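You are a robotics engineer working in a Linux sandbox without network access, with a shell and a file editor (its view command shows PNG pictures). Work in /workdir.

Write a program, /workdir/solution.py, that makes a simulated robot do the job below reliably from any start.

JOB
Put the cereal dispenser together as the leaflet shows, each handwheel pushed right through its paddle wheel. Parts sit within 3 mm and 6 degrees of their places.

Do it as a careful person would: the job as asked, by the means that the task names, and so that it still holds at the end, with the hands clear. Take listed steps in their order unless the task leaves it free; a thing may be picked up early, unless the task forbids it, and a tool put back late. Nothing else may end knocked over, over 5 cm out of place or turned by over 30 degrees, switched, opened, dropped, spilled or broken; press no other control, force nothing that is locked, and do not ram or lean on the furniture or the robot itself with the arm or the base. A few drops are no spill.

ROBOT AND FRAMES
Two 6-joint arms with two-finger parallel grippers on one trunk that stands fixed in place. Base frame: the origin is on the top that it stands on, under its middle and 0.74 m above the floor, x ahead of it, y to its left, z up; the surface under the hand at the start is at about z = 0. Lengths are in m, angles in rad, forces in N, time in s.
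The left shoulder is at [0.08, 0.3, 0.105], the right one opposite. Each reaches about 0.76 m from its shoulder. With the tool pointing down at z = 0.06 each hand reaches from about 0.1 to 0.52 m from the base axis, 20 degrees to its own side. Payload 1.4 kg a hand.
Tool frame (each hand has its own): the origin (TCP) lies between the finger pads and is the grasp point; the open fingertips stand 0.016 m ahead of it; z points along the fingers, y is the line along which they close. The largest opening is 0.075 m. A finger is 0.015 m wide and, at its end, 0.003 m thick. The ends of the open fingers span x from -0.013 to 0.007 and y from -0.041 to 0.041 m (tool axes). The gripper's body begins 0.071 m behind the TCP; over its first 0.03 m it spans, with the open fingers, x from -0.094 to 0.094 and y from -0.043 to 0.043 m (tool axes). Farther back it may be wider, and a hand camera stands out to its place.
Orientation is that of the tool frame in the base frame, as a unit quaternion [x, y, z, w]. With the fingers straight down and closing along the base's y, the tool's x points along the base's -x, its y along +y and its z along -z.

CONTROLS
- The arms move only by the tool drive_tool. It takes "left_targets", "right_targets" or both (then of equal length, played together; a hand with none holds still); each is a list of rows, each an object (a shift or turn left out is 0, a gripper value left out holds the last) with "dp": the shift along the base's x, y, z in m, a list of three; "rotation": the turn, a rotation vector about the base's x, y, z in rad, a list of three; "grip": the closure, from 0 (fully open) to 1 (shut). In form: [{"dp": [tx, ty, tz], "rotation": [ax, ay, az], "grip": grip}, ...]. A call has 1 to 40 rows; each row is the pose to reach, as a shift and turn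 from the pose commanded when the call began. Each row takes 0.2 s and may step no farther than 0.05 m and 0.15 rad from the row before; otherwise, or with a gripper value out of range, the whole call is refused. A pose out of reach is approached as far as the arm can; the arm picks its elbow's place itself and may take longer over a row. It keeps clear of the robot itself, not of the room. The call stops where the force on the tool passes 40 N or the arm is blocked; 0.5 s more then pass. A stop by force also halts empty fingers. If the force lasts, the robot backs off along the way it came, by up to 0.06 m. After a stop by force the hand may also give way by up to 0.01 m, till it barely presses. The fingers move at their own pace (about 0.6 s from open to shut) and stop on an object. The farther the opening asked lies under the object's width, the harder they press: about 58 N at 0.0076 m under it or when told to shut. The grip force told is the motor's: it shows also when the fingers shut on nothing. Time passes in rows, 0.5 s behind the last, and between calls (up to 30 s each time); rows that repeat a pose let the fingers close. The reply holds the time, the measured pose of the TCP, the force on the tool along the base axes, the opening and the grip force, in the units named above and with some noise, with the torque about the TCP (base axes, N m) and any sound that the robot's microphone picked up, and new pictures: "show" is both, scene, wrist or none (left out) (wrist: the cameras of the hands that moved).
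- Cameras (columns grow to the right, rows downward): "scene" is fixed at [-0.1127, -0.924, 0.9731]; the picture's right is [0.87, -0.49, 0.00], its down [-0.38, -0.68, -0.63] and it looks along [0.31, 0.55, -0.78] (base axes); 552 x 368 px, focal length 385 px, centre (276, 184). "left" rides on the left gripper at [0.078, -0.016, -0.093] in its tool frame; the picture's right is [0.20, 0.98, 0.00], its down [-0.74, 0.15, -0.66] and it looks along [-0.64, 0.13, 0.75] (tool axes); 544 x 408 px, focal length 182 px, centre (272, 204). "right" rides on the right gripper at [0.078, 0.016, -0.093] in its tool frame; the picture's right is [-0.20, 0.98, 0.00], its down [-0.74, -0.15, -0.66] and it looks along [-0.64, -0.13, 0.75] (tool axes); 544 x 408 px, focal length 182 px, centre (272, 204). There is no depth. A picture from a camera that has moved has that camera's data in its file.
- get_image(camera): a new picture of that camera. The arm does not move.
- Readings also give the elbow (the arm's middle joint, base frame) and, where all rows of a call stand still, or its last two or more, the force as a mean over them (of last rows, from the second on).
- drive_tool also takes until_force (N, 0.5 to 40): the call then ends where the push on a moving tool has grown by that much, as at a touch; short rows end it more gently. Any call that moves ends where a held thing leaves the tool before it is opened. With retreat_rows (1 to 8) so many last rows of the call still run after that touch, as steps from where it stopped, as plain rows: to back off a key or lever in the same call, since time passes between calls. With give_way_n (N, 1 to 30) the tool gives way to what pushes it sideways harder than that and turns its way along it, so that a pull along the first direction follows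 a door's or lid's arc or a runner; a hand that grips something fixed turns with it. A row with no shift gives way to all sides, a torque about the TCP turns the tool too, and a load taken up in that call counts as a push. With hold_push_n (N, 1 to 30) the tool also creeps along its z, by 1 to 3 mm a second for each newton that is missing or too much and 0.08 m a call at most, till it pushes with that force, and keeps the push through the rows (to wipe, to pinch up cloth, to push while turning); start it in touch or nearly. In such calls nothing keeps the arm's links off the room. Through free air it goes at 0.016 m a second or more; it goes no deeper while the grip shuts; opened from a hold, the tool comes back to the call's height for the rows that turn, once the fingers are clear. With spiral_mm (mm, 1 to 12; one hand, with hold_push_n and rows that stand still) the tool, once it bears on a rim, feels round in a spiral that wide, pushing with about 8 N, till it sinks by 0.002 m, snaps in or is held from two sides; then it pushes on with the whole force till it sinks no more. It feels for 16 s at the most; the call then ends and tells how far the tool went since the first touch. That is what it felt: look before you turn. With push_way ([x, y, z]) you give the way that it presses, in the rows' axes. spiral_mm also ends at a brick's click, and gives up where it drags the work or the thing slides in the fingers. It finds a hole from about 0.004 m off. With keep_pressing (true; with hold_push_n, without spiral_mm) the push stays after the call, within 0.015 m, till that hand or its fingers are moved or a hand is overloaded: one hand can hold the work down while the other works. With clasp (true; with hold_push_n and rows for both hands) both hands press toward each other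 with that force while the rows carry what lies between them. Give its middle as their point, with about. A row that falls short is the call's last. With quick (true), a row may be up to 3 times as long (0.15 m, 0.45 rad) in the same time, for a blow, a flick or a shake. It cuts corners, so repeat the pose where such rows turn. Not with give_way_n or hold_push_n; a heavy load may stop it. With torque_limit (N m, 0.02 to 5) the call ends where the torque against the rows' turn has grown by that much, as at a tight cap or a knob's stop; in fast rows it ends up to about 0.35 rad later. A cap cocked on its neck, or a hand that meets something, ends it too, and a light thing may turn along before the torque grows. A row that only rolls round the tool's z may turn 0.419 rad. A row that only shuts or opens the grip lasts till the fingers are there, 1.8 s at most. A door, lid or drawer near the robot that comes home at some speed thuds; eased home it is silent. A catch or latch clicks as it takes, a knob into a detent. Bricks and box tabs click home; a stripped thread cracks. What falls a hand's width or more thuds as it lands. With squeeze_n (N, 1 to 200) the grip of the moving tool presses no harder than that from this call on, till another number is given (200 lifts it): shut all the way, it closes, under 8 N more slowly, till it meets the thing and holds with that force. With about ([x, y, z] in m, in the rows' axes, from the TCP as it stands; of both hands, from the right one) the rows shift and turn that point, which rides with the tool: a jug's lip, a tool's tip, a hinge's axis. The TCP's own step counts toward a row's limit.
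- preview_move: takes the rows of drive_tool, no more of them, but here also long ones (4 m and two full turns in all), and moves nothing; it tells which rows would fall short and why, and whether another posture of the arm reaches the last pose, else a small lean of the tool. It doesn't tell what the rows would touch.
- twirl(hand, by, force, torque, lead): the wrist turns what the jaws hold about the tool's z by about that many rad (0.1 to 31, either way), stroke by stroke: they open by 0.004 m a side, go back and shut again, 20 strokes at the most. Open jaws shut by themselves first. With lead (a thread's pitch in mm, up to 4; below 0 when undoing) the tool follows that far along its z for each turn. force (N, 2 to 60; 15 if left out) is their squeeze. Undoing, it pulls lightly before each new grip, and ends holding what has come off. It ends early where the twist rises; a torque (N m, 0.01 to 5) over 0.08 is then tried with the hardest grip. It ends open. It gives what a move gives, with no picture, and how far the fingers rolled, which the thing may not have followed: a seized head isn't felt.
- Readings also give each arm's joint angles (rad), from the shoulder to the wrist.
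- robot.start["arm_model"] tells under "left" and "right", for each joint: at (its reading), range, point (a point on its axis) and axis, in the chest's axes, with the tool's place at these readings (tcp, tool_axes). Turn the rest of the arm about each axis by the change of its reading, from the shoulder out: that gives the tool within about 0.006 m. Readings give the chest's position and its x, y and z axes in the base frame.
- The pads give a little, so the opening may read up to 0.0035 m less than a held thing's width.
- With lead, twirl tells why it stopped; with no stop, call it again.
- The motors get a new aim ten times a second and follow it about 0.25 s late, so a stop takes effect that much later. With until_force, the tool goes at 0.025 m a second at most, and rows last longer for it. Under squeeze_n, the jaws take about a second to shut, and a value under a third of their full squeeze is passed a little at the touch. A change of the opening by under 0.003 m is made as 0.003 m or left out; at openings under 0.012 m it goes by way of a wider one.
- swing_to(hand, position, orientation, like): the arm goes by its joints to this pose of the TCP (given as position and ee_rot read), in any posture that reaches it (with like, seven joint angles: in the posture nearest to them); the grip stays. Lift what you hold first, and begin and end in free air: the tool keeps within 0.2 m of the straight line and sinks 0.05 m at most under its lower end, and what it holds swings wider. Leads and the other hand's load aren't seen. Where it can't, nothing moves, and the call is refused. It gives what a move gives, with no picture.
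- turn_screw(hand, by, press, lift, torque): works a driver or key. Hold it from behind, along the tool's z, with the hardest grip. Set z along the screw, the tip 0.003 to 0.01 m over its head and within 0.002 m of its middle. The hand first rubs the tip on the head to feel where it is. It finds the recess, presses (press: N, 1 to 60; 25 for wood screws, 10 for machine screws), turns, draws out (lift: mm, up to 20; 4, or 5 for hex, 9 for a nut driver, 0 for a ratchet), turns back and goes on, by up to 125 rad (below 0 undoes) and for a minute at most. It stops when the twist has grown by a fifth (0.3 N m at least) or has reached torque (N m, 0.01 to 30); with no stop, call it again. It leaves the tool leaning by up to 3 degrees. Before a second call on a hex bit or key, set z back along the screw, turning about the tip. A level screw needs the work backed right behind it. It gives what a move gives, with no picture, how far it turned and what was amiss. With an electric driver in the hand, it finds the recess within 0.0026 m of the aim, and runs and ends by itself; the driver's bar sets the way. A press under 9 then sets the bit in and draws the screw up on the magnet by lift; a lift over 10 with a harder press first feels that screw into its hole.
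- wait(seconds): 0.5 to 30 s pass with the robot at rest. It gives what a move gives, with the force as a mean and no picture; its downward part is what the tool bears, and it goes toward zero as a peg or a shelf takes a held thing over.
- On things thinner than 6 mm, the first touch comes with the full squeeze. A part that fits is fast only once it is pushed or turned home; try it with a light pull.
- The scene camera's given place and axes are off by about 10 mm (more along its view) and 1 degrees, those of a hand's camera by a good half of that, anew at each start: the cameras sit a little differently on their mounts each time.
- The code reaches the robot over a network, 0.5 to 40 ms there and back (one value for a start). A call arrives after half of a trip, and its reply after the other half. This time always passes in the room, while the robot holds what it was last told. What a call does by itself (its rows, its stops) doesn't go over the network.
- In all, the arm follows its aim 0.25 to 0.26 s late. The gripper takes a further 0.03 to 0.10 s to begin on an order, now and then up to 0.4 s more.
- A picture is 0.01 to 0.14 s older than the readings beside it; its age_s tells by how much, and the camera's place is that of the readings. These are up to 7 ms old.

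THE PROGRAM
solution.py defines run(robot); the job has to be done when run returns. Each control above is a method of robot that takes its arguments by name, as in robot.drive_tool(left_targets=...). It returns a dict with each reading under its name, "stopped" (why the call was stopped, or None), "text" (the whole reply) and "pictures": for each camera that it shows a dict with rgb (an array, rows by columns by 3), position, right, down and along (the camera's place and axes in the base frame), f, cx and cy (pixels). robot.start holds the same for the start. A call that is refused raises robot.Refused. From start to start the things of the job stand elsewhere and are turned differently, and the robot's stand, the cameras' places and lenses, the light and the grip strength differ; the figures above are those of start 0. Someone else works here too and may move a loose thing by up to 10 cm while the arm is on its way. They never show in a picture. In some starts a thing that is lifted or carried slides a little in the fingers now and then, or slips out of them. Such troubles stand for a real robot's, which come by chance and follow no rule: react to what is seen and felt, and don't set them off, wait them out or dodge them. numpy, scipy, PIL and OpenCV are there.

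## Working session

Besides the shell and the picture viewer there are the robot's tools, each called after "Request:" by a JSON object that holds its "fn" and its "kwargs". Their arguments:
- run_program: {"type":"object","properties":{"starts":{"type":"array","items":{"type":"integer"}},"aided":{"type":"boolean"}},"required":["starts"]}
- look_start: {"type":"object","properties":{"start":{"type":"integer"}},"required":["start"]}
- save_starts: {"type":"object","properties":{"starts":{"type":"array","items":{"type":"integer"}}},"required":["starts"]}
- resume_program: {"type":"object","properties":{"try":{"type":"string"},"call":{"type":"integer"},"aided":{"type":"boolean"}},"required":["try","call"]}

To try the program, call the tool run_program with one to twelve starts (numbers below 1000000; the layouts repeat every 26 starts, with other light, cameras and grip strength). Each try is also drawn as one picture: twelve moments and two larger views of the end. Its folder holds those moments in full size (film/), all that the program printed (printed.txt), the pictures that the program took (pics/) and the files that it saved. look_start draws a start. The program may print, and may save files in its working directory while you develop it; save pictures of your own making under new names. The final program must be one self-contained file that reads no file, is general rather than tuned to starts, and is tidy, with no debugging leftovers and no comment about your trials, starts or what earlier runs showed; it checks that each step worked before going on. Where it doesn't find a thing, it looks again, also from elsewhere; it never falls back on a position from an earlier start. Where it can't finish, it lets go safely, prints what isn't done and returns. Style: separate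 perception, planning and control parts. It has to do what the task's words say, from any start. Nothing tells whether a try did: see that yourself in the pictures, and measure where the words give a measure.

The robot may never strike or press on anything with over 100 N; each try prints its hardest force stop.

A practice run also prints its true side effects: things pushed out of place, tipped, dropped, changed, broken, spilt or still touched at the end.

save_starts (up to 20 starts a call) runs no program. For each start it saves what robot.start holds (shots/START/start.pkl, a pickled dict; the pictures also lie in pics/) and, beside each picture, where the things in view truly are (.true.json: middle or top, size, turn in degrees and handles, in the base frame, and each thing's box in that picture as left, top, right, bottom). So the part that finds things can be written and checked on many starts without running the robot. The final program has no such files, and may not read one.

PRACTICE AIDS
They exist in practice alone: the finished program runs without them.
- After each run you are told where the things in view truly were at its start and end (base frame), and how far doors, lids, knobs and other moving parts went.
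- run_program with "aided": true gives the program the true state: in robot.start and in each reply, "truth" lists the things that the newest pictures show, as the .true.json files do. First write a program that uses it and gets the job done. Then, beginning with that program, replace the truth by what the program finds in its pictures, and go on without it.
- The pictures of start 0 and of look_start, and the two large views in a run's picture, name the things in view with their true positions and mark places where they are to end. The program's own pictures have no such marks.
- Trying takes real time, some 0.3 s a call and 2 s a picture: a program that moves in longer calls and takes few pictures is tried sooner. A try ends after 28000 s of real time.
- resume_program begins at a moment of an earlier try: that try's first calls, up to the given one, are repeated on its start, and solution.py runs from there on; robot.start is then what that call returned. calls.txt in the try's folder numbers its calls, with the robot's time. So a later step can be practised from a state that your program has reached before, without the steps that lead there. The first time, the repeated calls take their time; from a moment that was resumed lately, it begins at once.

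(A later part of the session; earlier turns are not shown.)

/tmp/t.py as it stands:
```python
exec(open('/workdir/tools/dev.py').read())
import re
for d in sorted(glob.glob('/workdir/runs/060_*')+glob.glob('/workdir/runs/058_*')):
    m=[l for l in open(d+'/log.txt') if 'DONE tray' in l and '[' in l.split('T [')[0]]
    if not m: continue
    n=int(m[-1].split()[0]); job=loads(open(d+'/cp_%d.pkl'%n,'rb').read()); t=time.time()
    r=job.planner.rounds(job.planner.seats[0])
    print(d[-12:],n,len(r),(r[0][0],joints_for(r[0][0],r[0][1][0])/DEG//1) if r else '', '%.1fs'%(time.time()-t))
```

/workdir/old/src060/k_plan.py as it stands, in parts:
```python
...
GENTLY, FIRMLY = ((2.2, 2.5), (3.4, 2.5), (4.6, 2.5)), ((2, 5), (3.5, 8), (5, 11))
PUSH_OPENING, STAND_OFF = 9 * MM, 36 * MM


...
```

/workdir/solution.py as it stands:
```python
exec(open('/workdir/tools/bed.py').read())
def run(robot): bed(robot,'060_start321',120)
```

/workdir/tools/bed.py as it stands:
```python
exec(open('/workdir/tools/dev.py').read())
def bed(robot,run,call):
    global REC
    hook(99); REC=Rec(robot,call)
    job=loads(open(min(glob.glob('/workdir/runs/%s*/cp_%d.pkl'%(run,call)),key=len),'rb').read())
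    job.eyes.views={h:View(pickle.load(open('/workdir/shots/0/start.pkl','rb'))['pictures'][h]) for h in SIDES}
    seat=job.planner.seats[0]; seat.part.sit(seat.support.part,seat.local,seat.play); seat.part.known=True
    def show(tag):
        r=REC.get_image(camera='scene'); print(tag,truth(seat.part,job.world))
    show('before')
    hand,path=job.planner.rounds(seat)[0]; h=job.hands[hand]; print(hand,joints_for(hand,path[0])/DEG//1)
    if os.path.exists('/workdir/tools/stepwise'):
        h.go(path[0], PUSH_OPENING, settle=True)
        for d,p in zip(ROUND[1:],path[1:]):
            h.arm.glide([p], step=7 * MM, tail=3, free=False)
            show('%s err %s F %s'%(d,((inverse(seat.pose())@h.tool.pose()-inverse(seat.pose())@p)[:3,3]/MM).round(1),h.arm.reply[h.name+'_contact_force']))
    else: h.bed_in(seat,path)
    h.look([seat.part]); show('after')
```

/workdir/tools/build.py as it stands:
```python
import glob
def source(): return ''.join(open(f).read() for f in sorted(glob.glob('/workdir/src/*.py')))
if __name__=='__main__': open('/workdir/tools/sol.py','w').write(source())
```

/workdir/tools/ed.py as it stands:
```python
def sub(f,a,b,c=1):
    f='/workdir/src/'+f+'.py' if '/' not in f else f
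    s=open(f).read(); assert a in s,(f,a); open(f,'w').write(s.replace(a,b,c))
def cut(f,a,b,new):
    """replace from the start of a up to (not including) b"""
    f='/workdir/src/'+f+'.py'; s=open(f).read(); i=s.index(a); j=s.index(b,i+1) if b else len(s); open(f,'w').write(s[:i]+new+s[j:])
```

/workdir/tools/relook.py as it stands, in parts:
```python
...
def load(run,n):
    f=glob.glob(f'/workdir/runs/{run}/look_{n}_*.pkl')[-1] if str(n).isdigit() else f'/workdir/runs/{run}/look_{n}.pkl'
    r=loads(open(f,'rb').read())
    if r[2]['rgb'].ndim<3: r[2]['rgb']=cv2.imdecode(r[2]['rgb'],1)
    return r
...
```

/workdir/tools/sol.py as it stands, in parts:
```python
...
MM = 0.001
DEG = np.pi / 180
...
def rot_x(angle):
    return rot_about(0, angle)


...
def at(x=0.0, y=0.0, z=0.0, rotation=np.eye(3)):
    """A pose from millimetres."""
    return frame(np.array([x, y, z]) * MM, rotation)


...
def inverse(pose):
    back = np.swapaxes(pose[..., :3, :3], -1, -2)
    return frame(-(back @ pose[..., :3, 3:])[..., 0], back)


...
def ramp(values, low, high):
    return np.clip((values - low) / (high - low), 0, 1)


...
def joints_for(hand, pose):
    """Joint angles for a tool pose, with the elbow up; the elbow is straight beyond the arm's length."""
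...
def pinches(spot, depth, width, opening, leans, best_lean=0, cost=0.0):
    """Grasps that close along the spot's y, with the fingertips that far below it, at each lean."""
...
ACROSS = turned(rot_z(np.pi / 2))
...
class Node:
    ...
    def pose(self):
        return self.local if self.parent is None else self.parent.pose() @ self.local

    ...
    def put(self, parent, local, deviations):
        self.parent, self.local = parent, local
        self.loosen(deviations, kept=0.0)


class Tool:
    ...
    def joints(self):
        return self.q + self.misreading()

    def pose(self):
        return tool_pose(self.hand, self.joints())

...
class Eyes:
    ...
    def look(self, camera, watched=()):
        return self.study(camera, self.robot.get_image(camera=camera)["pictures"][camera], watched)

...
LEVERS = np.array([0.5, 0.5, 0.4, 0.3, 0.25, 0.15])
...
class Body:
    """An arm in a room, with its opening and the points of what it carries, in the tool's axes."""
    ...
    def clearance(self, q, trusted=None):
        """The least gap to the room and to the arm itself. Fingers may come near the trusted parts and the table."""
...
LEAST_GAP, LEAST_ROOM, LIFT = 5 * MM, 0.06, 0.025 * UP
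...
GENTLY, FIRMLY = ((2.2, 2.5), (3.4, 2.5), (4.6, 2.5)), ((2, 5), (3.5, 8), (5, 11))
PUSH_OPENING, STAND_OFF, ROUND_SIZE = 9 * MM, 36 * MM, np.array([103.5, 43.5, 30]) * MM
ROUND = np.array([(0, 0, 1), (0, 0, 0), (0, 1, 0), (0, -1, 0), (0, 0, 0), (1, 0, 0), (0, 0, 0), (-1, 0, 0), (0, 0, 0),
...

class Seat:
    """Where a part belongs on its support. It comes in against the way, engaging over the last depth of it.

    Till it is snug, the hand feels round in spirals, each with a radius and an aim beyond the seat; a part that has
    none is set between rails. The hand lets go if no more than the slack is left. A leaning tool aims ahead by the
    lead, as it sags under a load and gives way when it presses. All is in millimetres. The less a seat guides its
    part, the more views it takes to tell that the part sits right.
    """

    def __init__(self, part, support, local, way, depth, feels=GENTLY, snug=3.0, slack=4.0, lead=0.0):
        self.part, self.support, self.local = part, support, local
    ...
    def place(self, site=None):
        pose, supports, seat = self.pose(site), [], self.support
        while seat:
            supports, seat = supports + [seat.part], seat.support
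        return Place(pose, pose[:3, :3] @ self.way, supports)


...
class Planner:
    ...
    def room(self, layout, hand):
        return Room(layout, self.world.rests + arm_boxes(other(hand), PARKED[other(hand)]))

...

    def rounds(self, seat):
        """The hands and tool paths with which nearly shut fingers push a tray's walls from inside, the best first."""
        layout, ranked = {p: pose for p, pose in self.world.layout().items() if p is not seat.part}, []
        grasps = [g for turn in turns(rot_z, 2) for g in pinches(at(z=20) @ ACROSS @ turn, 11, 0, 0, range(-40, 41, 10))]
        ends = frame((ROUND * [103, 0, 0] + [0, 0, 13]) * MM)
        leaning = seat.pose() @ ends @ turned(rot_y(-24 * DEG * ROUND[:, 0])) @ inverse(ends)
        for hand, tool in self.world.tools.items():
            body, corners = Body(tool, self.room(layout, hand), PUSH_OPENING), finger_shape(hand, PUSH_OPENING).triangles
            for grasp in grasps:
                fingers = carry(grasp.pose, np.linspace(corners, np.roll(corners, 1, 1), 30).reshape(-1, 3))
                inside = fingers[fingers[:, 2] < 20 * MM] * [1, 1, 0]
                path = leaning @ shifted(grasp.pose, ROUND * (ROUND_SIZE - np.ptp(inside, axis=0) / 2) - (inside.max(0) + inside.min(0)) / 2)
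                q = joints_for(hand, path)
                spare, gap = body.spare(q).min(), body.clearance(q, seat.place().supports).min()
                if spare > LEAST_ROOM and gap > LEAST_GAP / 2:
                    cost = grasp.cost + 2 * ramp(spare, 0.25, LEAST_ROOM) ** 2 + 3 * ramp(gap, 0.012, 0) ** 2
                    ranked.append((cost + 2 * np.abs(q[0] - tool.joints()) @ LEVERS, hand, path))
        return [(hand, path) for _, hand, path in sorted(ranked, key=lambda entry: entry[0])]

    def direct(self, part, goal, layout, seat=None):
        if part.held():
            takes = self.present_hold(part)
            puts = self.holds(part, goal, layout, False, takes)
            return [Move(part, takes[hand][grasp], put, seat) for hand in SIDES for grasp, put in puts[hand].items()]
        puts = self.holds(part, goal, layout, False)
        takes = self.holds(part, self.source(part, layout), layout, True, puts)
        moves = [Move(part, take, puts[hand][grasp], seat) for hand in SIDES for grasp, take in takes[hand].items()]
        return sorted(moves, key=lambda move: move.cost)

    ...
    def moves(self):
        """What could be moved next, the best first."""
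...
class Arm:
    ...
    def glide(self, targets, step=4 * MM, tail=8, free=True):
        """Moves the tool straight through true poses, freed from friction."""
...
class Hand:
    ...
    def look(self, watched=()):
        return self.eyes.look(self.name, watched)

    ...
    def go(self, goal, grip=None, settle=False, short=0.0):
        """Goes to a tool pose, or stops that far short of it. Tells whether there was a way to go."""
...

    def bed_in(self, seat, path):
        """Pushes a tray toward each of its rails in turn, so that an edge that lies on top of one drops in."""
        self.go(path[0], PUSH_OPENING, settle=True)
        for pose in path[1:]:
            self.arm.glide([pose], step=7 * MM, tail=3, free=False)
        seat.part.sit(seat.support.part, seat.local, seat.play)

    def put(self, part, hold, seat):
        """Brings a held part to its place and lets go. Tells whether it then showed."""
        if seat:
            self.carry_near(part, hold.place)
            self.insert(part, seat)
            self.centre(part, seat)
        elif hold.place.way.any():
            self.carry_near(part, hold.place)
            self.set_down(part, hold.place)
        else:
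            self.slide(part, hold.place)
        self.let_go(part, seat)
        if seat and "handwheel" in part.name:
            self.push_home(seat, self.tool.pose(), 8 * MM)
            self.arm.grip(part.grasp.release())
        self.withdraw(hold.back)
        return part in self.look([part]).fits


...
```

```bash
cd /workdir; cat > /tmp/e.py <<'EOF'
exec(open('/workdir/tools/ed.py').read())
cut('k_plan','    def rounds(self, seat):','    def direct(self, part, goal','''    def nudges(self, seat, lengthwise):
        """The hands and tool paths with which the fingertips push two opposite walls of a tray from inside, the best first."""
        layout, ranked = {p: pose for p, pose in self.world.layout().items() if p is not seat.part}, []
        turn, reach, lean = (ACROSS, 95, 24 * DEG) if lengthwise else (at(), 35, 14 * DEG)
        tips = np.array([at(0, side * reach, height, rot_x(side * lean))
                         for side, height in ((0, 36), (0, 10), (1, 9), (0, 10), (-1, 9), (0, 10), (0, 36))])
        for hand, tool in self.world.tools.items():
            body = Body(tool, self.room(layout, hand), PUSH_OPENING)
            for grasp in (g for flip in turns(rot_z, 2) for g in pinches(flip, 0, 0, 0, range(-40, 41, 10))):
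                path = seat.pose() @ turn @ tips @ grasp.pose
                q = joints_for(hand, path)
                spare, gap = body.spare(q).min(), body.clearance(q, seat.place().supports).min()
                if spare > LEAST_ROOM and gap > LEAST_GAP / 2:
                    cost = grasp.cost + 2 * ramp(spare, 0.25, LEAST_ROOM) ** 2 + 3 * ramp(gap, 0.012, 0) ** 2
                    ranked.append((cost + np.abs(q[0] - tool.joints()) @ LEVERS, hand, path))
        return [(hand, path) for _, hand, path in sorted(ranked, key=lambda entry: entry[0])]

''')
cut('k_plan','PUSH_OPENING, STAND_OFF, ROUND_SIZE','\n\nclass Seat','PUSH_OPENING, STAND_OFF = 9 * MM, 36 * MM\n')
cut('n_handle','    def bed_in(self, seat, path):','    def put(self, part, hold, seat):','''    def nudge(self, path):
        self.go(path[0], PUSH_OPENING, settle=True)
        for poses in np.split(path[1:], [2, 4]):
            self.arm.glide(poses, step=5 * MM, tail=4, free=False)

''')
s=open('/workdir/tools/bed.py').read()
i=s.index('    hand,path=job'); 
s=s[:i]+'''    for lengthwise in (False,True,False):
        hand,path=job.planner.nudges(seat,lengthwise)[0]; h=job.hands[hand]; print(hand,joints_for(hand,path[0])/DEG//1)
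        h.go(path[0], PUSH_OPENING, settle=True)
        for ps in np.split(path[1:], [2, 4]):
            h.arm.glide(ps, step=5 * MM, tail=4, free=False); p=ps[-1]
            show('err %s F %s'%(((inverse(seat.pose())@h.tool.pose()-inverse(seat.pose())@p)[:3,3]/MM).round(1),h.arm.reply[h.name+'_contact_force']))
    h.look([seat.part]); show('after')
'''
open('/workdir/tools/bed.py','w').write(s)
s=open('/tmp/t.py').read()
s=s[:s.index('    r=job')]+'''    o=''
    for l in (0,1):
        r=job.planner.nudges(job.planner.seats[0],l); o+=' %d %s'%(len(r),(r[0][0][0],joints_for(r[0][0],r[0][1][0])/DEG//1) if r else '')
    print(d[-12:],n,o.replace('array','').replace(' ',''))
'''
open('/tmp/t.py','w').write(s)
EOF
python3 /tmp/e.py; python3 tools/build.py; python3 /tmp/t.py | cut -c1-120
```

```text
058_start271 146 4('r',([34.,3.,113.,62.,89.,-61.]))7('r',([23.,8.,108.,63.,89.,18.]))
058_start303 104 4('r',([-9.,0.,117.,62.,90.,89.]))7('r',([-1.,9.,107.,63.,90.,7.]))
058_start304 139 4('r',([26.,0.,116.,62.,89.,-57.]))3('r',([20.,-14.,128.,46.,98.,25.]))
058_start305 100 3('r',([36.,8.,108.,63.,90.,-52.]))10('r',([25.,11.,104.,63.,90.,27.]))
058_start306 127 4('r',([23.,7.,109.,62.,89.,-65.]))5('r',([13.,13.,102.,63.,89.,15.]))
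058_start307 157 4('r',([32.,0.,117.,62.,89.,-66.]))4('r',([22.,-4.,119.,53.,92.,14.]))
058_start309 120 4('r',([34.,2.,115.,62.,90.,-62.]))7('r',([23.,7.,109.,62.,90.,17.]))
058_start310 139 4('r',([32.,2.,115.,62.,89.,-60.]))7('r',([20.,6.,110.,62.,89.,18.]))
058_start311 73 4('r',([-10.,-1.,118.,62.,89.,76.]))5('r',([0.,6.,110.,62.,89.,-4.]))
058_start312 169 4('r',([8.,-4.,121.,62.,89.,98.]))7('r',([15.,7.,109.,63.,89.,15.]))
058_start313 99 4('r',([26.,-2.,118.,62.,89.,106.]))6('r',([31.,10.,106.,63.,89.,21.]))
058_start314 106 4('r',([25.,-4.,123.,57.,79.,104.]))6('r',([36.,10.,106.,63.,89.,25.]))
060_start305 154 3('r',([44.,9.,107.,63.,89.,-49.]))11('r',([33.,11.,105.,63.,89.,30.]))
060_start309 124 4('r',([17.,-3.,120.,62.,89.,97.]))7('r',([24.,8.,108.,63.,89.,14.]))
060_start315 94 4('r',([23.,-6.,122.,62.,89.,103.]))6('r',([29.,6.,111.,62.,89.,19.]))
060_start317 167 4('r',([-13.,2.,115.,62.,90.,71.]))7('r',([-3.,9.,107.,63.,90.,-9.]))
060_start318 80 4('r',([14.,4.,113.,62.,89.,-71.]))6('r',([4.,10.,105.,63.,89.,9.]))
060_start319 122 4('r',([35.,1.,115.,62.,90.,-54.]))7('r',([23.,5.,112.,62.,90.,24.]))
060_start320 126 4('r',([29.,3.,114.,62.,90.,-68.]))7('r',([19.,9.,107.,63.,90.,11.]))
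060_start322 125 4('r',([-11.,-7.,124.,62.,90.,81.]))7('r',([-1.,11.,106.,71.,89.,1.]))
060_start323 204 4('r',([40.,-10.,126.,63.,89.,-50.]))3('r',([25.,-7.,123.,62.,89.,25.]))
060_start324 116 4('r',([26.,2.,115.,62.,90.,-68.]))7('r',([15.,8.,108.,63.,90.,12.]))
060_start325 270 4('r',([29.,5.,112.,62.,89.,-65.]))7('r',([19.,10.,105.,63.,89.,14.]))
```

Request:
{"fn": "resume_program", "kwargs": {"try": "060_start321", "call": 120, "aided": true}}

```text
start 321: the program ran to its end; ended at 298 s after 25 calls; force stops 0; side effects: none; picture: runs/065_start321/film.png
truly, at the start (base frame, m): dispenser stand middle [0.276, -0.305, 0.065], turned -83.0 degrees; crumb tray middle [0.268, -0.764, 0.01], turned -4.0 degrees; dispenser bridge middle [0.261, 0.179, 0.006], turned -10.0 degrees; dispenser chute middle [0.126, -0.081, 0.033], turned -122.0 degrees; paddle wheel middle [0.243, -0.068, 0.019], turned -78.0 degrees; orange handwheel middle [0.217, 0.062, 0.017], turned -90.0 degrees; cereal hopper middle [0.338, -0.093, 0.065], turned -89.0 degrees; orange hopper lid middle [0.342, 0.032, 0.016], turned -90.0 degrees; dispenser chute middle [0.123, -0.519, 0.033], turned -70.0 degrees; paddle wheel middle [0.129, -0.612, 0.019], turned -95.0 degrees; green handwheel middle [0.217, -0.662, 0.017], turned -90.0 degrees; cereal hopper middle [0.325, -0.515, 0.065], turned -90.0 degrees; green hopper lid middle [0.326, -0.645, 0.016], turned -88.0 degrees; dispenser leaflet middle [0.601, 0.101, 0.133], turned -91.0 degrees; card deck middle [0.585, 0.62, 0.01], turned -83.0 degrees
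truly, at the end (base frame, m): dispenser stand middle [0.335, -0.346, 0.065], turned -82.0 degrees; crumb tray middle [0.334, -0.345, 0.026], turned -82.0 degrees; dispenser bridge middle [0.261, 0.179, 0.006], turned -10.0 degrees; dispenser chute middle [0.126, -0.081, 0.033], turned -122.0 degrees; paddle wheel middle [0.243, -0.068, 0.019], turned -78.0 degrees; orange handwheel middle [0.217, 0.062, 0.017], turned -90.0 degrees; cereal hopper middle [0.338, -0.093, 0.065], turned -89.0 degrees; orange hopper lid middle [0.342, 0.032, 0.016], turned -90.0 degrees; dispenser chute middle [0.123, -0.519, 0.033], turned -70.0 degrees; paddle wheel middle [0.129, -0.612, 0.019], turned -95.0 degrees; green handwheel middle [0.217, -0.662, 0.017], turned -90.0 degrees; cereal hopper middle [0.085, -0.714, 0.065], turned 179.0 degrees; green hopper lid middle [0.326, -0.645, 0.016], turned -88.0 degrees
before T [ 3.1  0.6 29. ] yaw 1 tilt 1 z [0.016, 0.041] bel [-3. -1. -3.] st [0.335, -0.346]
right [  -1.    2.  115.   62.   90. -100.]
err [ 2.2 -4.3 -0.1] F [-0.4, 0.0, 0.7] T [ 3.1  0.6 29. ] yaw 0 tilt 1 z [0.016, 0.041] bel [-3. -1. -3.] st [0.335, -0.346]
err [0.1 4.8 0.8] F [-0.2, 0.4, 0.3] T [ 3.1  0.6 29. ] yaw 0 tilt 1 z [0.016, 0.041] bel [-3. -1. -3.] st [0.335, -0.346]
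err [ 2.5  5.1 -0.1] F [0.9, 1.1, -1.0] T [ 3.1  0.6 29. ] yaw 0 tilt 1 z [0.016, 0.041] bel [-3. -1. -3.] st [0.335, -0.346]
right [ -8.   3. 112.  53.  87. -17.]
err [1.8 2.  0.4] F [-1.7, 0.0, -0.4] T [-1.   0.1 26. ] yaw 0 tilt 0 z [0.016, 0.036] bel [ 1. -0.  0.] st [0.335, -0.346]
err [-4.6  1.6 -0.2] F [0.6, 0.5, 0.5] T [-0.9  1.1 26. ] yaw 0 tilt 0 z [0.016, 0.036] bel [ 1. -1.  0.] st [0.335, -0.346]
err [ 1.   1.7 -0.3] F [-0.5, -0.5, -1.1] T [-0.9  1.1 26. ] yaw 0 tilt 0 z [0.016, 0.036] bel [ 1. -1.  0.] st [0.335, -0.346]
right [  -1.    2.  115.   62.   90. -100.]
err [-0.6 -4.5 -0.2] F [-0.4, 1.2, -0.7] T [-0.9  1.1 26. ] yaw 0 tilt 0 z [0.016, 0.036] bel [ 1. -1.  0.] st [0.335, -0.346]
err [0.2 4.1 0.1] F [2.0, -0.4, -0.9] T [-1.1 -0.9 26. ] yaw 0 tilt 0 z [0.016, 0.036] bel [1. 1. 0.] st [0.335, -0.346]
err [-0.3 -0.5  1.5] F [-0.9, 0.8, -0.8] T [-1.1 -0.9 26. ] yaw 0 tilt 0 z [0.016, 0.036] bel [1. 1. 0.] st [0.335, -0.346]
after T [-1.1 -0.9 26. ] yaw 0 tilt 0 z [0.016, 0.036] bel [0. 0. 0.] st [0.335, -0.346]
```

```bash
cd /workdir; cat > solution.py <<'EOF'
exec(open('/workdir/tools/bed.py').read())
def run(robot):
    s=robot.start['t']
    bed(robot,*(('058_start309',120) if s<300 else ('060_start325',270)))
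EOF
```

```text
(no output)
```

Request:
{"fn": "resume_program", "kwargs": {"try": "058_start309", "call": 120, "aided": true}}

```text
start 309: the program ran to its end; ended at 305 s after 25 calls; force stops 0; side effects: none; picture: runs/066_start309/film.png
truly, at the start (base frame, m): dispenser stand middle [0.205, -0.201, 0.065], turned -84.0 degrees; crumb tray middle [0.374, -0.677, 0.01], turned 12.0 degrees; dispenser bridge middle [0.28, 0.289, 0.006], turned -10.0 degrees; dispenser chute middle [0.236, 0.001, 0.033], turned -78.0 degrees; paddle wheel middle [0.149, -0.006, 0.019], turned -72.0 degrees; orange handwheel middle [0.217, 0.162, 0.017], turned -90.0 degrees; cereal hopper middle [0.369, -0.091, 0.065], turned -86.0 degrees; orange hopper lid middle [0.386, 0.044, 0.016], turned -117.0 degrees; dispenser chute middle [0.159, -0.402, 0.033], turned -91.0 degrees; paddle wheel middle [0.22, -0.494, 0.019], turned -113.0 degrees; green handwheel middle [0.217, -0.562, 0.017], turned -90.0 degrees; cereal hopper middle [0.371, -0.298, 0.065], turned -102.0 degrees; green hopper lid middle [0.352, -0.45, 0.016], turned -93.0 degrees; dispenser leaflet middle [0.583, 0.108, 0.133], turned -88.0 degrees
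truly, at the end (base frame, m): dispenser stand middle [0.286, -0.182, 0.065], turned -83.0 degrees; crumb tray middle [0.285, -0.181, 0.026], turned 97.0 degrees; dispenser bridge middle [0.28, 0.289, 0.006], turned -10.0 degrees; dispenser chute middle [0.236, 0.001, 0.033], turned -78.0 degrees; paddle wheel middle [0.149, -0.006, 0.019], turned -72.0 degrees; orange handwheel middle [0.217, 0.162, 0.017], turned -90.0 degrees; cereal hopper middle [0.094, -0.676, 0.065], turned 180.0 degrees; dispenser chute middle [0.159, -0.402, 0.033], turned -91.0 degrees; paddle wheel middle [0.22, -0.494, 0.019], turned -113.0 degrees; green handwheel middle [0.217, -0.562, 0.017], turned -90.0 degrees; cereal hopper middle [0.094, -0.516, 0.065], turned 158.0 degrees; green hopper lid middle [0.352, -0.45, 0.016], turned -93.0 degrees; dispenser leaflet middle [0.583, 0.108, 0.133], turned -88.0 degrees
before T [-1.   0.1 29. ] yaw 180 tilt 4 z [0.016, 0.041] bel [ 1. -0. -3.] st [0.286, -0.182]
right [ 34.   2. 115.  62.  90. -62.]
err [-1.2 -2.4  1.9] F [-0.1, 0.3, 0.7] T [-0.6  3.1 29. ] yaw 180 tilt 4 z [0.016, 0.041] bel [ 1. -3. -3.] st [0.286, -0.182]
err [-0.3  1.9 -0. ] F [1.9, 0.2, 1.1] T [ 1.  -0.1 26. ] yaw 180 tilt 0 z [0.016, 0.036] bel [-1.  0. -0.] st [0.286, -0.182]
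err [-2.1  1.   1.2] F [0.0, 0.4, -0.5] T [ 1.  -0.1 26. ] yaw 180 tilt 0 z [0.016, 0.036] bel [-1.  0. -0.] st [0.286, -0.182]
right [ 23.   7. 109.  62.  90.  17.]
err [ 1.9 -0.8 -0.6] F [0.1, -1.2, -0.9] T [-1.1 -0.9 26. ] yaw 180 tilt 0 z [0.016, 0.036] bel [ 1.  1. -0.] st [0.286, -0.182]
err [-4.  -0.1 -0.4] F [0.9, 1.4, -1.2] T [-0.1 -1.  26. ] yaw 180 tilt 0 z [0.016, 0.036] bel [ 0.  1. -0.] st [0.286, -0.182]
err [ 0.2 -0.6 -1.3] F [-0.2, -0.2, -1.1] T [-0.1 -1.  26. ] yaw 180 tilt 0 z [0.016, 0.036] bel [ 0.  1. -0.] st [0.286, -0.182]
right [ 34.   2. 115.  62.  90. -62.]
err [-0.4 -5.1 -0.4] F [0.4, 0.3, 0.3] T [-0.9  1.1 26. ] yaw 180 tilt 0 z [0.016, 0.036] bel [ 1. -1. -0.] st [0.286, -0.182]
err [-0.8  1.3 -0.4] F [2.6, 1.1, -0.4] T [-1.1 -0.9 26. ] yaw 180 tilt 0 z [0.016, 0.036] bel [ 1.  1. -0.] st [0.286, -0.182]
err [-1.2 -0.3  0.7] F [-0.7, 0.1, -0.6] T [-1.1 -0.9 26. ] yaw 180 tilt 0 z [0.016, 0.036] bel [ 1.  1. -0.] st [0.286, -0.182]
after T [-1.1 -0.9 26. ] yaw 180 tilt 0 z [0.016, 0.036] bel [ 1.  1. -0.] st [0.286, -0.182]
```

Request:
{"fn": "resume_program", "kwargs": {"try": "060_start325", "call": 270, "aided": true}}

```text
start 325: the program ran to its end; ended at 709 s after 25 calls; force stops 0; side effects: none; picture: runs/067_start325/film.png
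truly, at the start (base frame, m): dispenser stand middle [0.272, -0.201, 0.065], turned -77.0 degrees; crumb tray middle [0.195, -0.693, 0.01], turned 15.0 degrees; dispenser bridge middle [0.312, 0.284, 0.006], turned 0.0 degrees; dispenser chute middle [0.192, -0.001, 0.033], turned -91.0 degrees; paddle wheel middle [0.114, 0.021, 0.019], turned -63.0 degrees; orange handwheel middle [0.217, 0.162, 0.017], turned -90.0 degrees; cereal hopper middle [0.33, 0.021, 0.065], turned -99.0 degrees; orange hopper lid middle [0.337, 0.154, 0.016], turned -98.0 degrees; dispenser chute middle [0.167, -0.409, 0.033], turned -102.0 degrees; paddle wheel middle [0.192, -0.501, 0.019], turned -101.0 degrees; green handwheel middle [0.217, -0.562, 0.017], turned -90.0 degrees; cereal hopper middle [0.334, -0.431, 0.065], turned -90.0 degrees; green hopper lid middle [0.406, -0.557, 0.016], turned -110.0 degrees; dispenser leaflet middle [0.599, 0.208, 0.133], turned -87.0 degrees
truly, at the end (base frame, m): dispenser stand middle [0.307, -0.195, 0.065], turned -85.0 degrees; crumb tray middle [0.308, -0.196, 0.026], turned 95.0 degrees; dispenser bridge middle [0.132, 0.102, 0.006], turned -19.0 degrees; dispenser chute middle [0.192, -0.007, 0.033], turned -98.0 degrees; paddle wheel middle [0.114, 0.021, 0.019], turned -63.0 degrees; orange handwheel middle [0.217, 0.162, 0.017], turned -90.0 degrees; cereal hopper middle [0.33, 0.021, 0.065], turned -99.0 degrees; orange hopper lid middle [0.337, 0.154, 0.016], turned -98.0 degrees; dispenser chute middle [0.167, -0.409, 0.033], turned -102.0 degrees; paddle wheel middle [0.192, -0.501, 0.019], turned -101.0 degrees; green handwheel middle [0.217, -0.562, 0.017], turned -90.0 degrees; cereal hopper middle [0.334, -0.431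, 0.065], turned -90.0 degrees; green hopper lid middle [0.406, -0.557, 0.016], turned -110.0 degrees
before T [ 0.  0. 29.] yaw 181 tilt 4 z [0.016, 0.041] bel [ 0.  0. -3.] st [0.307, -0.195]
right [ 29.   5. 112.  62.  89. -65.]
err [ 0.3 -3.5 -2.2] F [0.3, -0.5, -0.3] T [ 0.1  1.  26. ] yaw 180 tilt 0 z [0.016, 0.036] bel [-0. -1. -0.] st [0.307, -0.195]
err [0.  3.1 0.6] F [-1.3, 0.0, 0.0] T [ 0.1  1.  26. ] yaw 180 tilt 0 z [0.016, 0.036] bel [-0. -1. -0.] st [0.307, -0.195]
err [-0.2  1.6 -2.1] F [1.1, 0.1, -1.2] T [ 0.1  1.  26. ] yaw 180 tilt 0 z [0.016, 0.036] bel [-0. -1. -0.] st [0.307, -0.195]
right [ 19.  10. 105.  63.  89.  14.]
err [ 1.8 -0.3 -0.8] F [0.2, -0.8, 0.1] T [-0.9  1.1 26. ] yaw 180 tilt 0 z [0.016, 0.036] bel [ 1. -1. -0.] st [0.307, -0.195]
err [-4.   1.1  0.3] F [0.4, 0.8, 0.4] T [ 1.1  0.9 26. ] yaw 180 tilt 0 z [0.016, 0.036] bel [-1. -1. -0.] st [0.307, -0.195]
err [ 2.   1.3 -2.2] F [0.3, 0.1, -1.8] T [ 1.1  0.9 26. ] yaw 180 tilt 0 z [0.016, 0.036] bel [-1. -1. -0.] st [0.307, -0.195]
right [ 29.   5. 112.  62.  89. -65.]
err [ 0.4 -4.3 -2.2] F [0.4, 0.7, -0.7] T [ 1.1  0.9 26. ] yaw 180 tilt 0 z [0.016, 0.036] bel [-1. -1. -0.] st [0.307, -0.195]
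err [-0.8  2.7  1.2] F [-2.4, -2.1, -1.8] T [ 1.1  0.9 26. ] yaw 180 tilt 0 z [0.016, 0.036] bel [-1. -1. -0.] st [0.307, -0.195]
err [-1.5  2.3 -1.3] F [2.1, 1.4, -0.3] T [ 1.1  0.9 26. ] yaw 180 tilt 0 z [0.016, 0.036] bel [-1. -1. -0.] st [0.307, -0.195]
after T [ 1.1  0.9 26. ] yaw 180 tilt 0 z [0.016, 0.036] bel [ 0.  1. -1.] st [0.307, -0.195]
```

```bash
cd /workdir; cat runs/05[0-9]*/log.txt runs/060*/log.txt | grep -oE "grip 0 -> [0-4]\.[0-9]$" | sort | uniq -c; export OMP_NUM_THREADS=1; python3 - <<'EOF'
import pickle,glob,collections
c=collections.Counter()
for f in glob.glob('/workdir/runs/05[4-8]*/moves.pkl')+glob.glob('/workdir/runs/060*/moves.pkl'):
    o=open(f,'rb'); prev=None
    while True:
        try: n,kw,r=pickle.load(o)
        except EOFError: break
        for h in('left','right'):
            g=r[h+'_finger_gap']
            if g<0.004:
                c[round(g*1000*2)/2]+=1
                if g<0.0015 and prev!=f: print(f.split('/')[-2],n,h,g); prev=f
print(sorted(c.items()))
EOF
```

```text
      1 grip 0 -> 0.0
      4 grip 0 -> 1.9
      2 grip 0 -> 2.0
      5 grip 0 -> 2.1
     26 grip 0 -> 2.2
     12 grip 0 -> 2.3
     40 grip 0 -> 2.4
     33 grip 0 -> 2.5
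     51 grip 0 -> 2.6
     13 grip 0 -> 2.7
057_start271 619 right 0.0
058_start309 501 right 0.0
060_start309 133 left 0.0
060_start321 128 right 0.0
060_start325 671 right 0.0
[(0.0, 7), (2.0, 485), (2.5, 1830)]
```

```bash
cd /workdir; X="CHECKPOINT|glide err|misfit" N=40 W=200 tools/lg 060_start325 661 730; X="CHECKPOINT|glide err|misfit" N=40 W=200 tools/lg 060_start325 56 160 | grep -E "MOVE|DONE|LOST|FOUND|TROUBLE|ch "
```

```text
/workdir/runs/060_start325
661 1451 look right orli 0.49/199
661 1451 DONE orange lid [-0.5 -1.1 -0.2 0.4 0.3 0.3] T [-59.3 -0.8 305. ] yaw 0 tilt 0 z [0.289, 0.321] bel [-0. -2. 0.] st [0.307, -0.195]
661 1451 MOVE green lid right 2.2 seat [-43. 11. 126. -6. 73. -15.] [ 12. -24. 87. 67. 95. 4.] plan 0s
663 1457 look right grli 0.68/146
665 1461 look right grli 0.55/355
668 1471 grip 0 -> 22.1
670 1475 look right grli 0.47/311
671 1478 TEXT stopped in row 7 (right hand): the held thing left the tool; the commanded pose is now the measured one heard: thud | stops so far: 1 | stopped in row 7 (right hand): the held thing left
671 1478 TROUBLE the right arm stopped in row 7 (right hand): the held thing left the tool; the commanded pose is now the measured one T [367.1 65.3 36. ] yaw -25 tilt 1 z [0.019, 0.053] bel [-15. -44
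672 1478 look right !grli 0.01/321
673 1478 look right !grli 0.01/321
674 1478 look scene 
676 1482 FOUND green lid right [ 391. -558. 16.] T [365. 52.4 16. ] yaw -37 tilt 0 z [0.0, 0.032] bel [ 1. -1. 2.] st [0.307, -0.195]
676 1482 look right +grli 0.65/137
676 1482 MOVE green lid right 3.4 seat [-45. 9. 129. -6. 70. -18.] [ 2. -24. 86. 68. 76. -12.] plan 1s
678 1485 look right grli 0.62/224
680 1490 look right grli 0.55/335
682 1493 look right grli 0.55/360
685 1503 grip 0 -> 22.4
687 1506 look right grli 0.46/309
689 1510 look scene 
690 1510 look right grli 0.48/309
692 1513 look right !st 0.00/0 grli 0.47/309
695 1519 look right grli 0.48/309
697 1522 look right grli 0.48/309
699 1528 circle 11 F [-1.0, -0.3, -3.0]
700 1533 circle 17 F [-0.2, -0.6, -1.5]
701 1539 circle 22 F [2.0, 2.1, 0.4]
702 1539 look right grli 0.38/254
706 1546 look right grli 0.48/316
708 1552 circle 11 F [-0.2, 0.6, -0.3]
709 1557 circle 17 F [-2.2, 0.4, -2.0]
710 1562 circle 22 F [-0.1, 0.1, 1.0]
711 1562 look right grli 0.50/315
717 1575 look right grli 0.50/315
719 1578 look right grli 0.41/245
721 1580 look right grli 0.44/243
724 1585 grip 35 -> 35.1
726 1587 look right grli 0.55/297
726 1587 verify grli True 0.33
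 91 244 FOUND chute left [ 243. -486. 33.] T [ 179. -149.1 33. ] yaw -25 tilt 0 z [0.0, 0.066] bel [88. 54. -1.] st [0.272, -0.201]
 91 244 look left +ch 0.40/35
 93 247 look left !st 0.32/224 !tr 0.31/50 !ch 0.13/78 +ho 0.45/186
 93 247 MOVE bridge left 8.9 [0.14 0.1 ] [ 3. 22. 105. 62. 89. 2.] [ 56. 8. 123. 56. 84. 36.] plan 16s
103 280 look scene !ch 0.04/71
104 280 LOST chute left [ 243. -486. 33.] T [ 179. -149.1 33. ] yaw -25 tilt 0 z [0.0, 0.066] bel [89. 55. -1.] st [0.272, -0.201]
104 280 look left !tr 0.00/0 br 0.42/460 !ch 0.00/0 +ho 0.41/161
111 294 DONE bridge T [-326.7 -68.3 6. ] yaw 58 tilt 0 z [0.0, 0.012] bel [ 1. 4. -1.] st [0.272, -0.201]
```

```bash
cd /workdir; wc -l src/*; cat src/p_job.py
```

```text
   128 src/a_math.py
    99 src/b_shape.py
   103 src/c_arm.py
   211 src/d_parts.py
   293 src/e_fit.py
   241 src/f_world.py
   299 src/g_sight.py
   182 src/j_room.py
   530 src/k_plan.py
   162 src/m_control.py
   283 src/n_handle.py
   206 src/p_job.py
  2737 total


# ======================================================================================
# The job: looking round, moving one part after the other, and coping with troubles
# ======================================================================================

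SURVEY = {"left": (-55, -10), "right": (65, 25, -25, -70)}
WHOLE_TABLE = np.mgrid[0.08:0.5:0.05, -0.85:0.36:0.05, 0.02:1].reshape(3, -1).T
MOST_STEPS, MOST_IMPASSES, DOUBTFUL = 70, 3, 0.95


def overview(hand, azimuth):
    """A tool pose near the shoulder from which the camera sees much of the table."""
    return tool_pose(hand, posture(hand, azimuth * DEG, np.array(0.17), np.array(0.205), 20 * DEG))


class Job:
    def __init__(self, robot):
        self.world = World(robot.start)
        self.eyes = Eyes(robot, self.world)
        self.hands = {name: Hand(robot, self.world, self.eyes, name) for name in SIDES}
        self.planner, self.shaken, self.impasses = None, [], 0
        for camera in ("scene", "left", "right"):
            self.eyes.study(camera, robot.start["pictures"][camera])

    def survey(self):
        for hand in self.hands.values():
            hand.rise()
        for name, azimuths in SURVEY.items():
            for k, azimuth in enumerate(azimuths):
                self.hands[name].go(overview(name, azimuth), WIDEST * (1 - k % 2 * 0.6))
                self.hands[name].look()
            self.hands[name].park()
        self.eyes.look("scene")
        self.search()
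        self.world.drop_spares()
        self.world.rests = [(part.pose() @ at(0, 28, -7), (16, 7, 10)) for part in self.world.known() if "handwheel" in part.name]
        self.planner = Planner(self.world)

    def look_from(self, candidates, visited, watched=()):
        """Looks from the first of the lookouts that a hand gets to."""
        for _, name, pose in candidates[:3]:
            visited.append((name, pose))
            with suppress(Trouble):
                self.hands[other(name)].park()
                self.hands[name].go(pose, WIDEST)
                return self.hands[name].look(watched).fits
        return {}

    def search(self):
        """Looks from one place after another for the parts whose places are not known."""
        visited = []
        for count in range(1, 15):
            if not self.world.missing():
                break
            nearness = [np.exp(-(norm((WHOLE_TABLE - part.middle())[:, :2]) / (0.06 if part.known else 0.12)) ** 2)
                        for part in self.world.missing() if part.pose()[:2, 3].any()]
            odds = sum(near / (near.sum() + 0.1) for near in nearness) + np.full(len(WHOLE_TABLE), 0.25 / len(WHOLE_TABLE))
            self.look_from(lookouts(self.world, WHOLE_TABLE, odds, visited), visited)
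            if count % 4 == 0:
                self.eyes.look("scene")

    def inspect(self, seats, visited):
        """Looks at seated parts from where they show best. Tells which of them showed."""
        parts = [seat.part for seat in seats]
        near = lookouts(self.world, np.array([part.middle() for part in parts]), np.ones(len(parts)), visited)[:40]
        shown = lambda entry: entry[0] * np.minimum(self.eyes.would_show(*entry[1:], parts), 120).sum()
        return set(self.look_from(sorted(near, key=shown, reverse=True), visited, parts))

    def verify(self, seat, shown):
        """Looks at a seated part from one side after another, and reopens the seat if two views show it to be off."""
        part, visited, good, bad = seat.part, [], 0, 0
        for looks_left in range(4, -1, -1):
            if shown:
                off = seat.fault() > DOUBTFUL
                good, bad = good + (not off), bad + off
            if bad > 1 or good >= seat.views + bad or not looks_left:
                break
            shown = part in self.inspect([seat], visited)
        part.suspect, seat.sound = False, bad <= min(good, 1)
        if not shown and part.misses > 2:
            self.world.lose(part)
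            raise Change(f"the {part.name} is not in its place")
        if not seat.sound and part.times_moved < MOST_MOVES:
            part.unseat()
            raise Change(f"the {part.name} does not sit right")

    def carry_out(self, move):
        hand, part, hold = self.hands[move.put.hand], move.part, move.take
        self.hands[other(hand.name)].park()
        try:
            if not part.held():
                hand.take(part, move.take)
            hold = move.put
            put = move.put if part is self.planner.stand else self.planner.as_held(move)
            if put is None:
                raise Trouble(f"the {part.name} cannot be put there as it is held")
            part.relabel(put.tool @ part.local, put.place.pose)
            shown = hand.put(part, put, move.seat)
        except Trouble as trouble:
            self.world.setbacks.append((hold, trouble.gravity))
            raise
        part.times_moved += 1
        if move.seat:
            if move.seat.shallow:
                self.shaken = [seat for seat in self.planner.seats if "handwheel" in seat.part.name and seat.taken()]
            self.verify(move.seat, shown)

    def recover(self):
        """After a trouble, finds out whether the hands still have what they held."""
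        for part in self.world.held():
            hand = self.hands[part.parent.hand]
            hand.look([part])
            hand.look([part])
            if hand.has_lost(part):
                self.world.lose(part)
            elif part is self.planner.stand:
                with suppress(Trouble):
                    hand.let_go(part, None)
        self.eyes.look("scene")

    def push_handwheels(self):
        """Gives the handwheels a last push, as the work above them shakes them outward."""
        while self.shaken:
            seat = self.shaken.pop()
            for name, touch in islice(self.planner.pushes(seat), 1):
                self.hands[other(name)].park()
                self.hands[name].push_again(seat, touch)

    def last_check(self):
        """Looks over the whole dispenser, and again at each part on its outside that seems to have shifted."""
        seats, visited, shown = self.planner.seats, [], set()
        for _ in range(3):
            shown |= self.inspect([seat for seat in seats if seat.part not in shown and seat.part.name != "paddle wheel"] or seats, visited)
        for seat in seats:
            if "lid" in seat.part.name or "handwheel" in seat.part.name:
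                self.verify(seat, seat.part in shown)

    def look_afresh(self, seats):
        """With no move in sight, distrusts what is believed of the loose parts, and most that of the next one."""
        self.impasses += 1
        if self.impasses > MOST_IMPASSES or self.world.held():
            raise DeadEnd(f"the hands find no way to put the {seats[0].part.name} in")
        for seat in seats:
            seat.part.sightings = 0
        self.world.forget(seats[0].part)
        self.eyes.look("scene")

    def step(self):
        """Does the next thing that is to be done. Tells whether there was one."""
        if not self.world.held():
            self.search()
            for seat in self.planner.seats:
                if seat.part.suspect and seat.taken():
                    self.verify(seat, False)
        if not self.planner.open_seats():
            self.push_handwheels()
            self.last_check()
            return False
        move = self.planner.next_move()
        if move is None:
            self.look_afresh(self.planner.open_seats())
        else:
            self.carry_out(move)
        return True

    def assemble(self):
        self.survey()
        for _ in range(MOST_STEPS):
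            try:
                if not self.step():
                    return
            except Trouble as trouble:
                print(f"Trying again, as {trouble}.")
                self.recover()
        raise DeadEnd("too many attempts have failed")

    def finish(self):
        """Lays down what is still held, takes the hands away, has a last look and tells what is not done."""
        for _ in range(3):
            for part in self.world.held():
                move = next(filter(self.planner.has_routes, self.planner.lay_down(part)), None)
                if move:
                    with suppress(Trouble):
                        self.carry_out(move)
        for hand in self.hands.values():
            with suppress(Trouble):
                hand.park()
        if self.planner is None:
            print("Not done: nothing has been put together.")
            return
        with suppress(Trouble):
            self.hands["left"].go(overview("left", -70), WIDEST)
            self.hands["left"].look()
        undone = [seat.part.name for seat in self.planner.seats if not (seat.taken() and seat.sound)]
        print(f"Not done, or not in its place: {', '.join(undone)}." if undone else "The dispenser is put together.")


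def run(robot):
    job = Job(robot)
    try:
        job.assemble()
    except (DeadEnd, Trouble) as reason:
        print(f"Stopping, as {reason}.")
    finally:
        job.finish()
```

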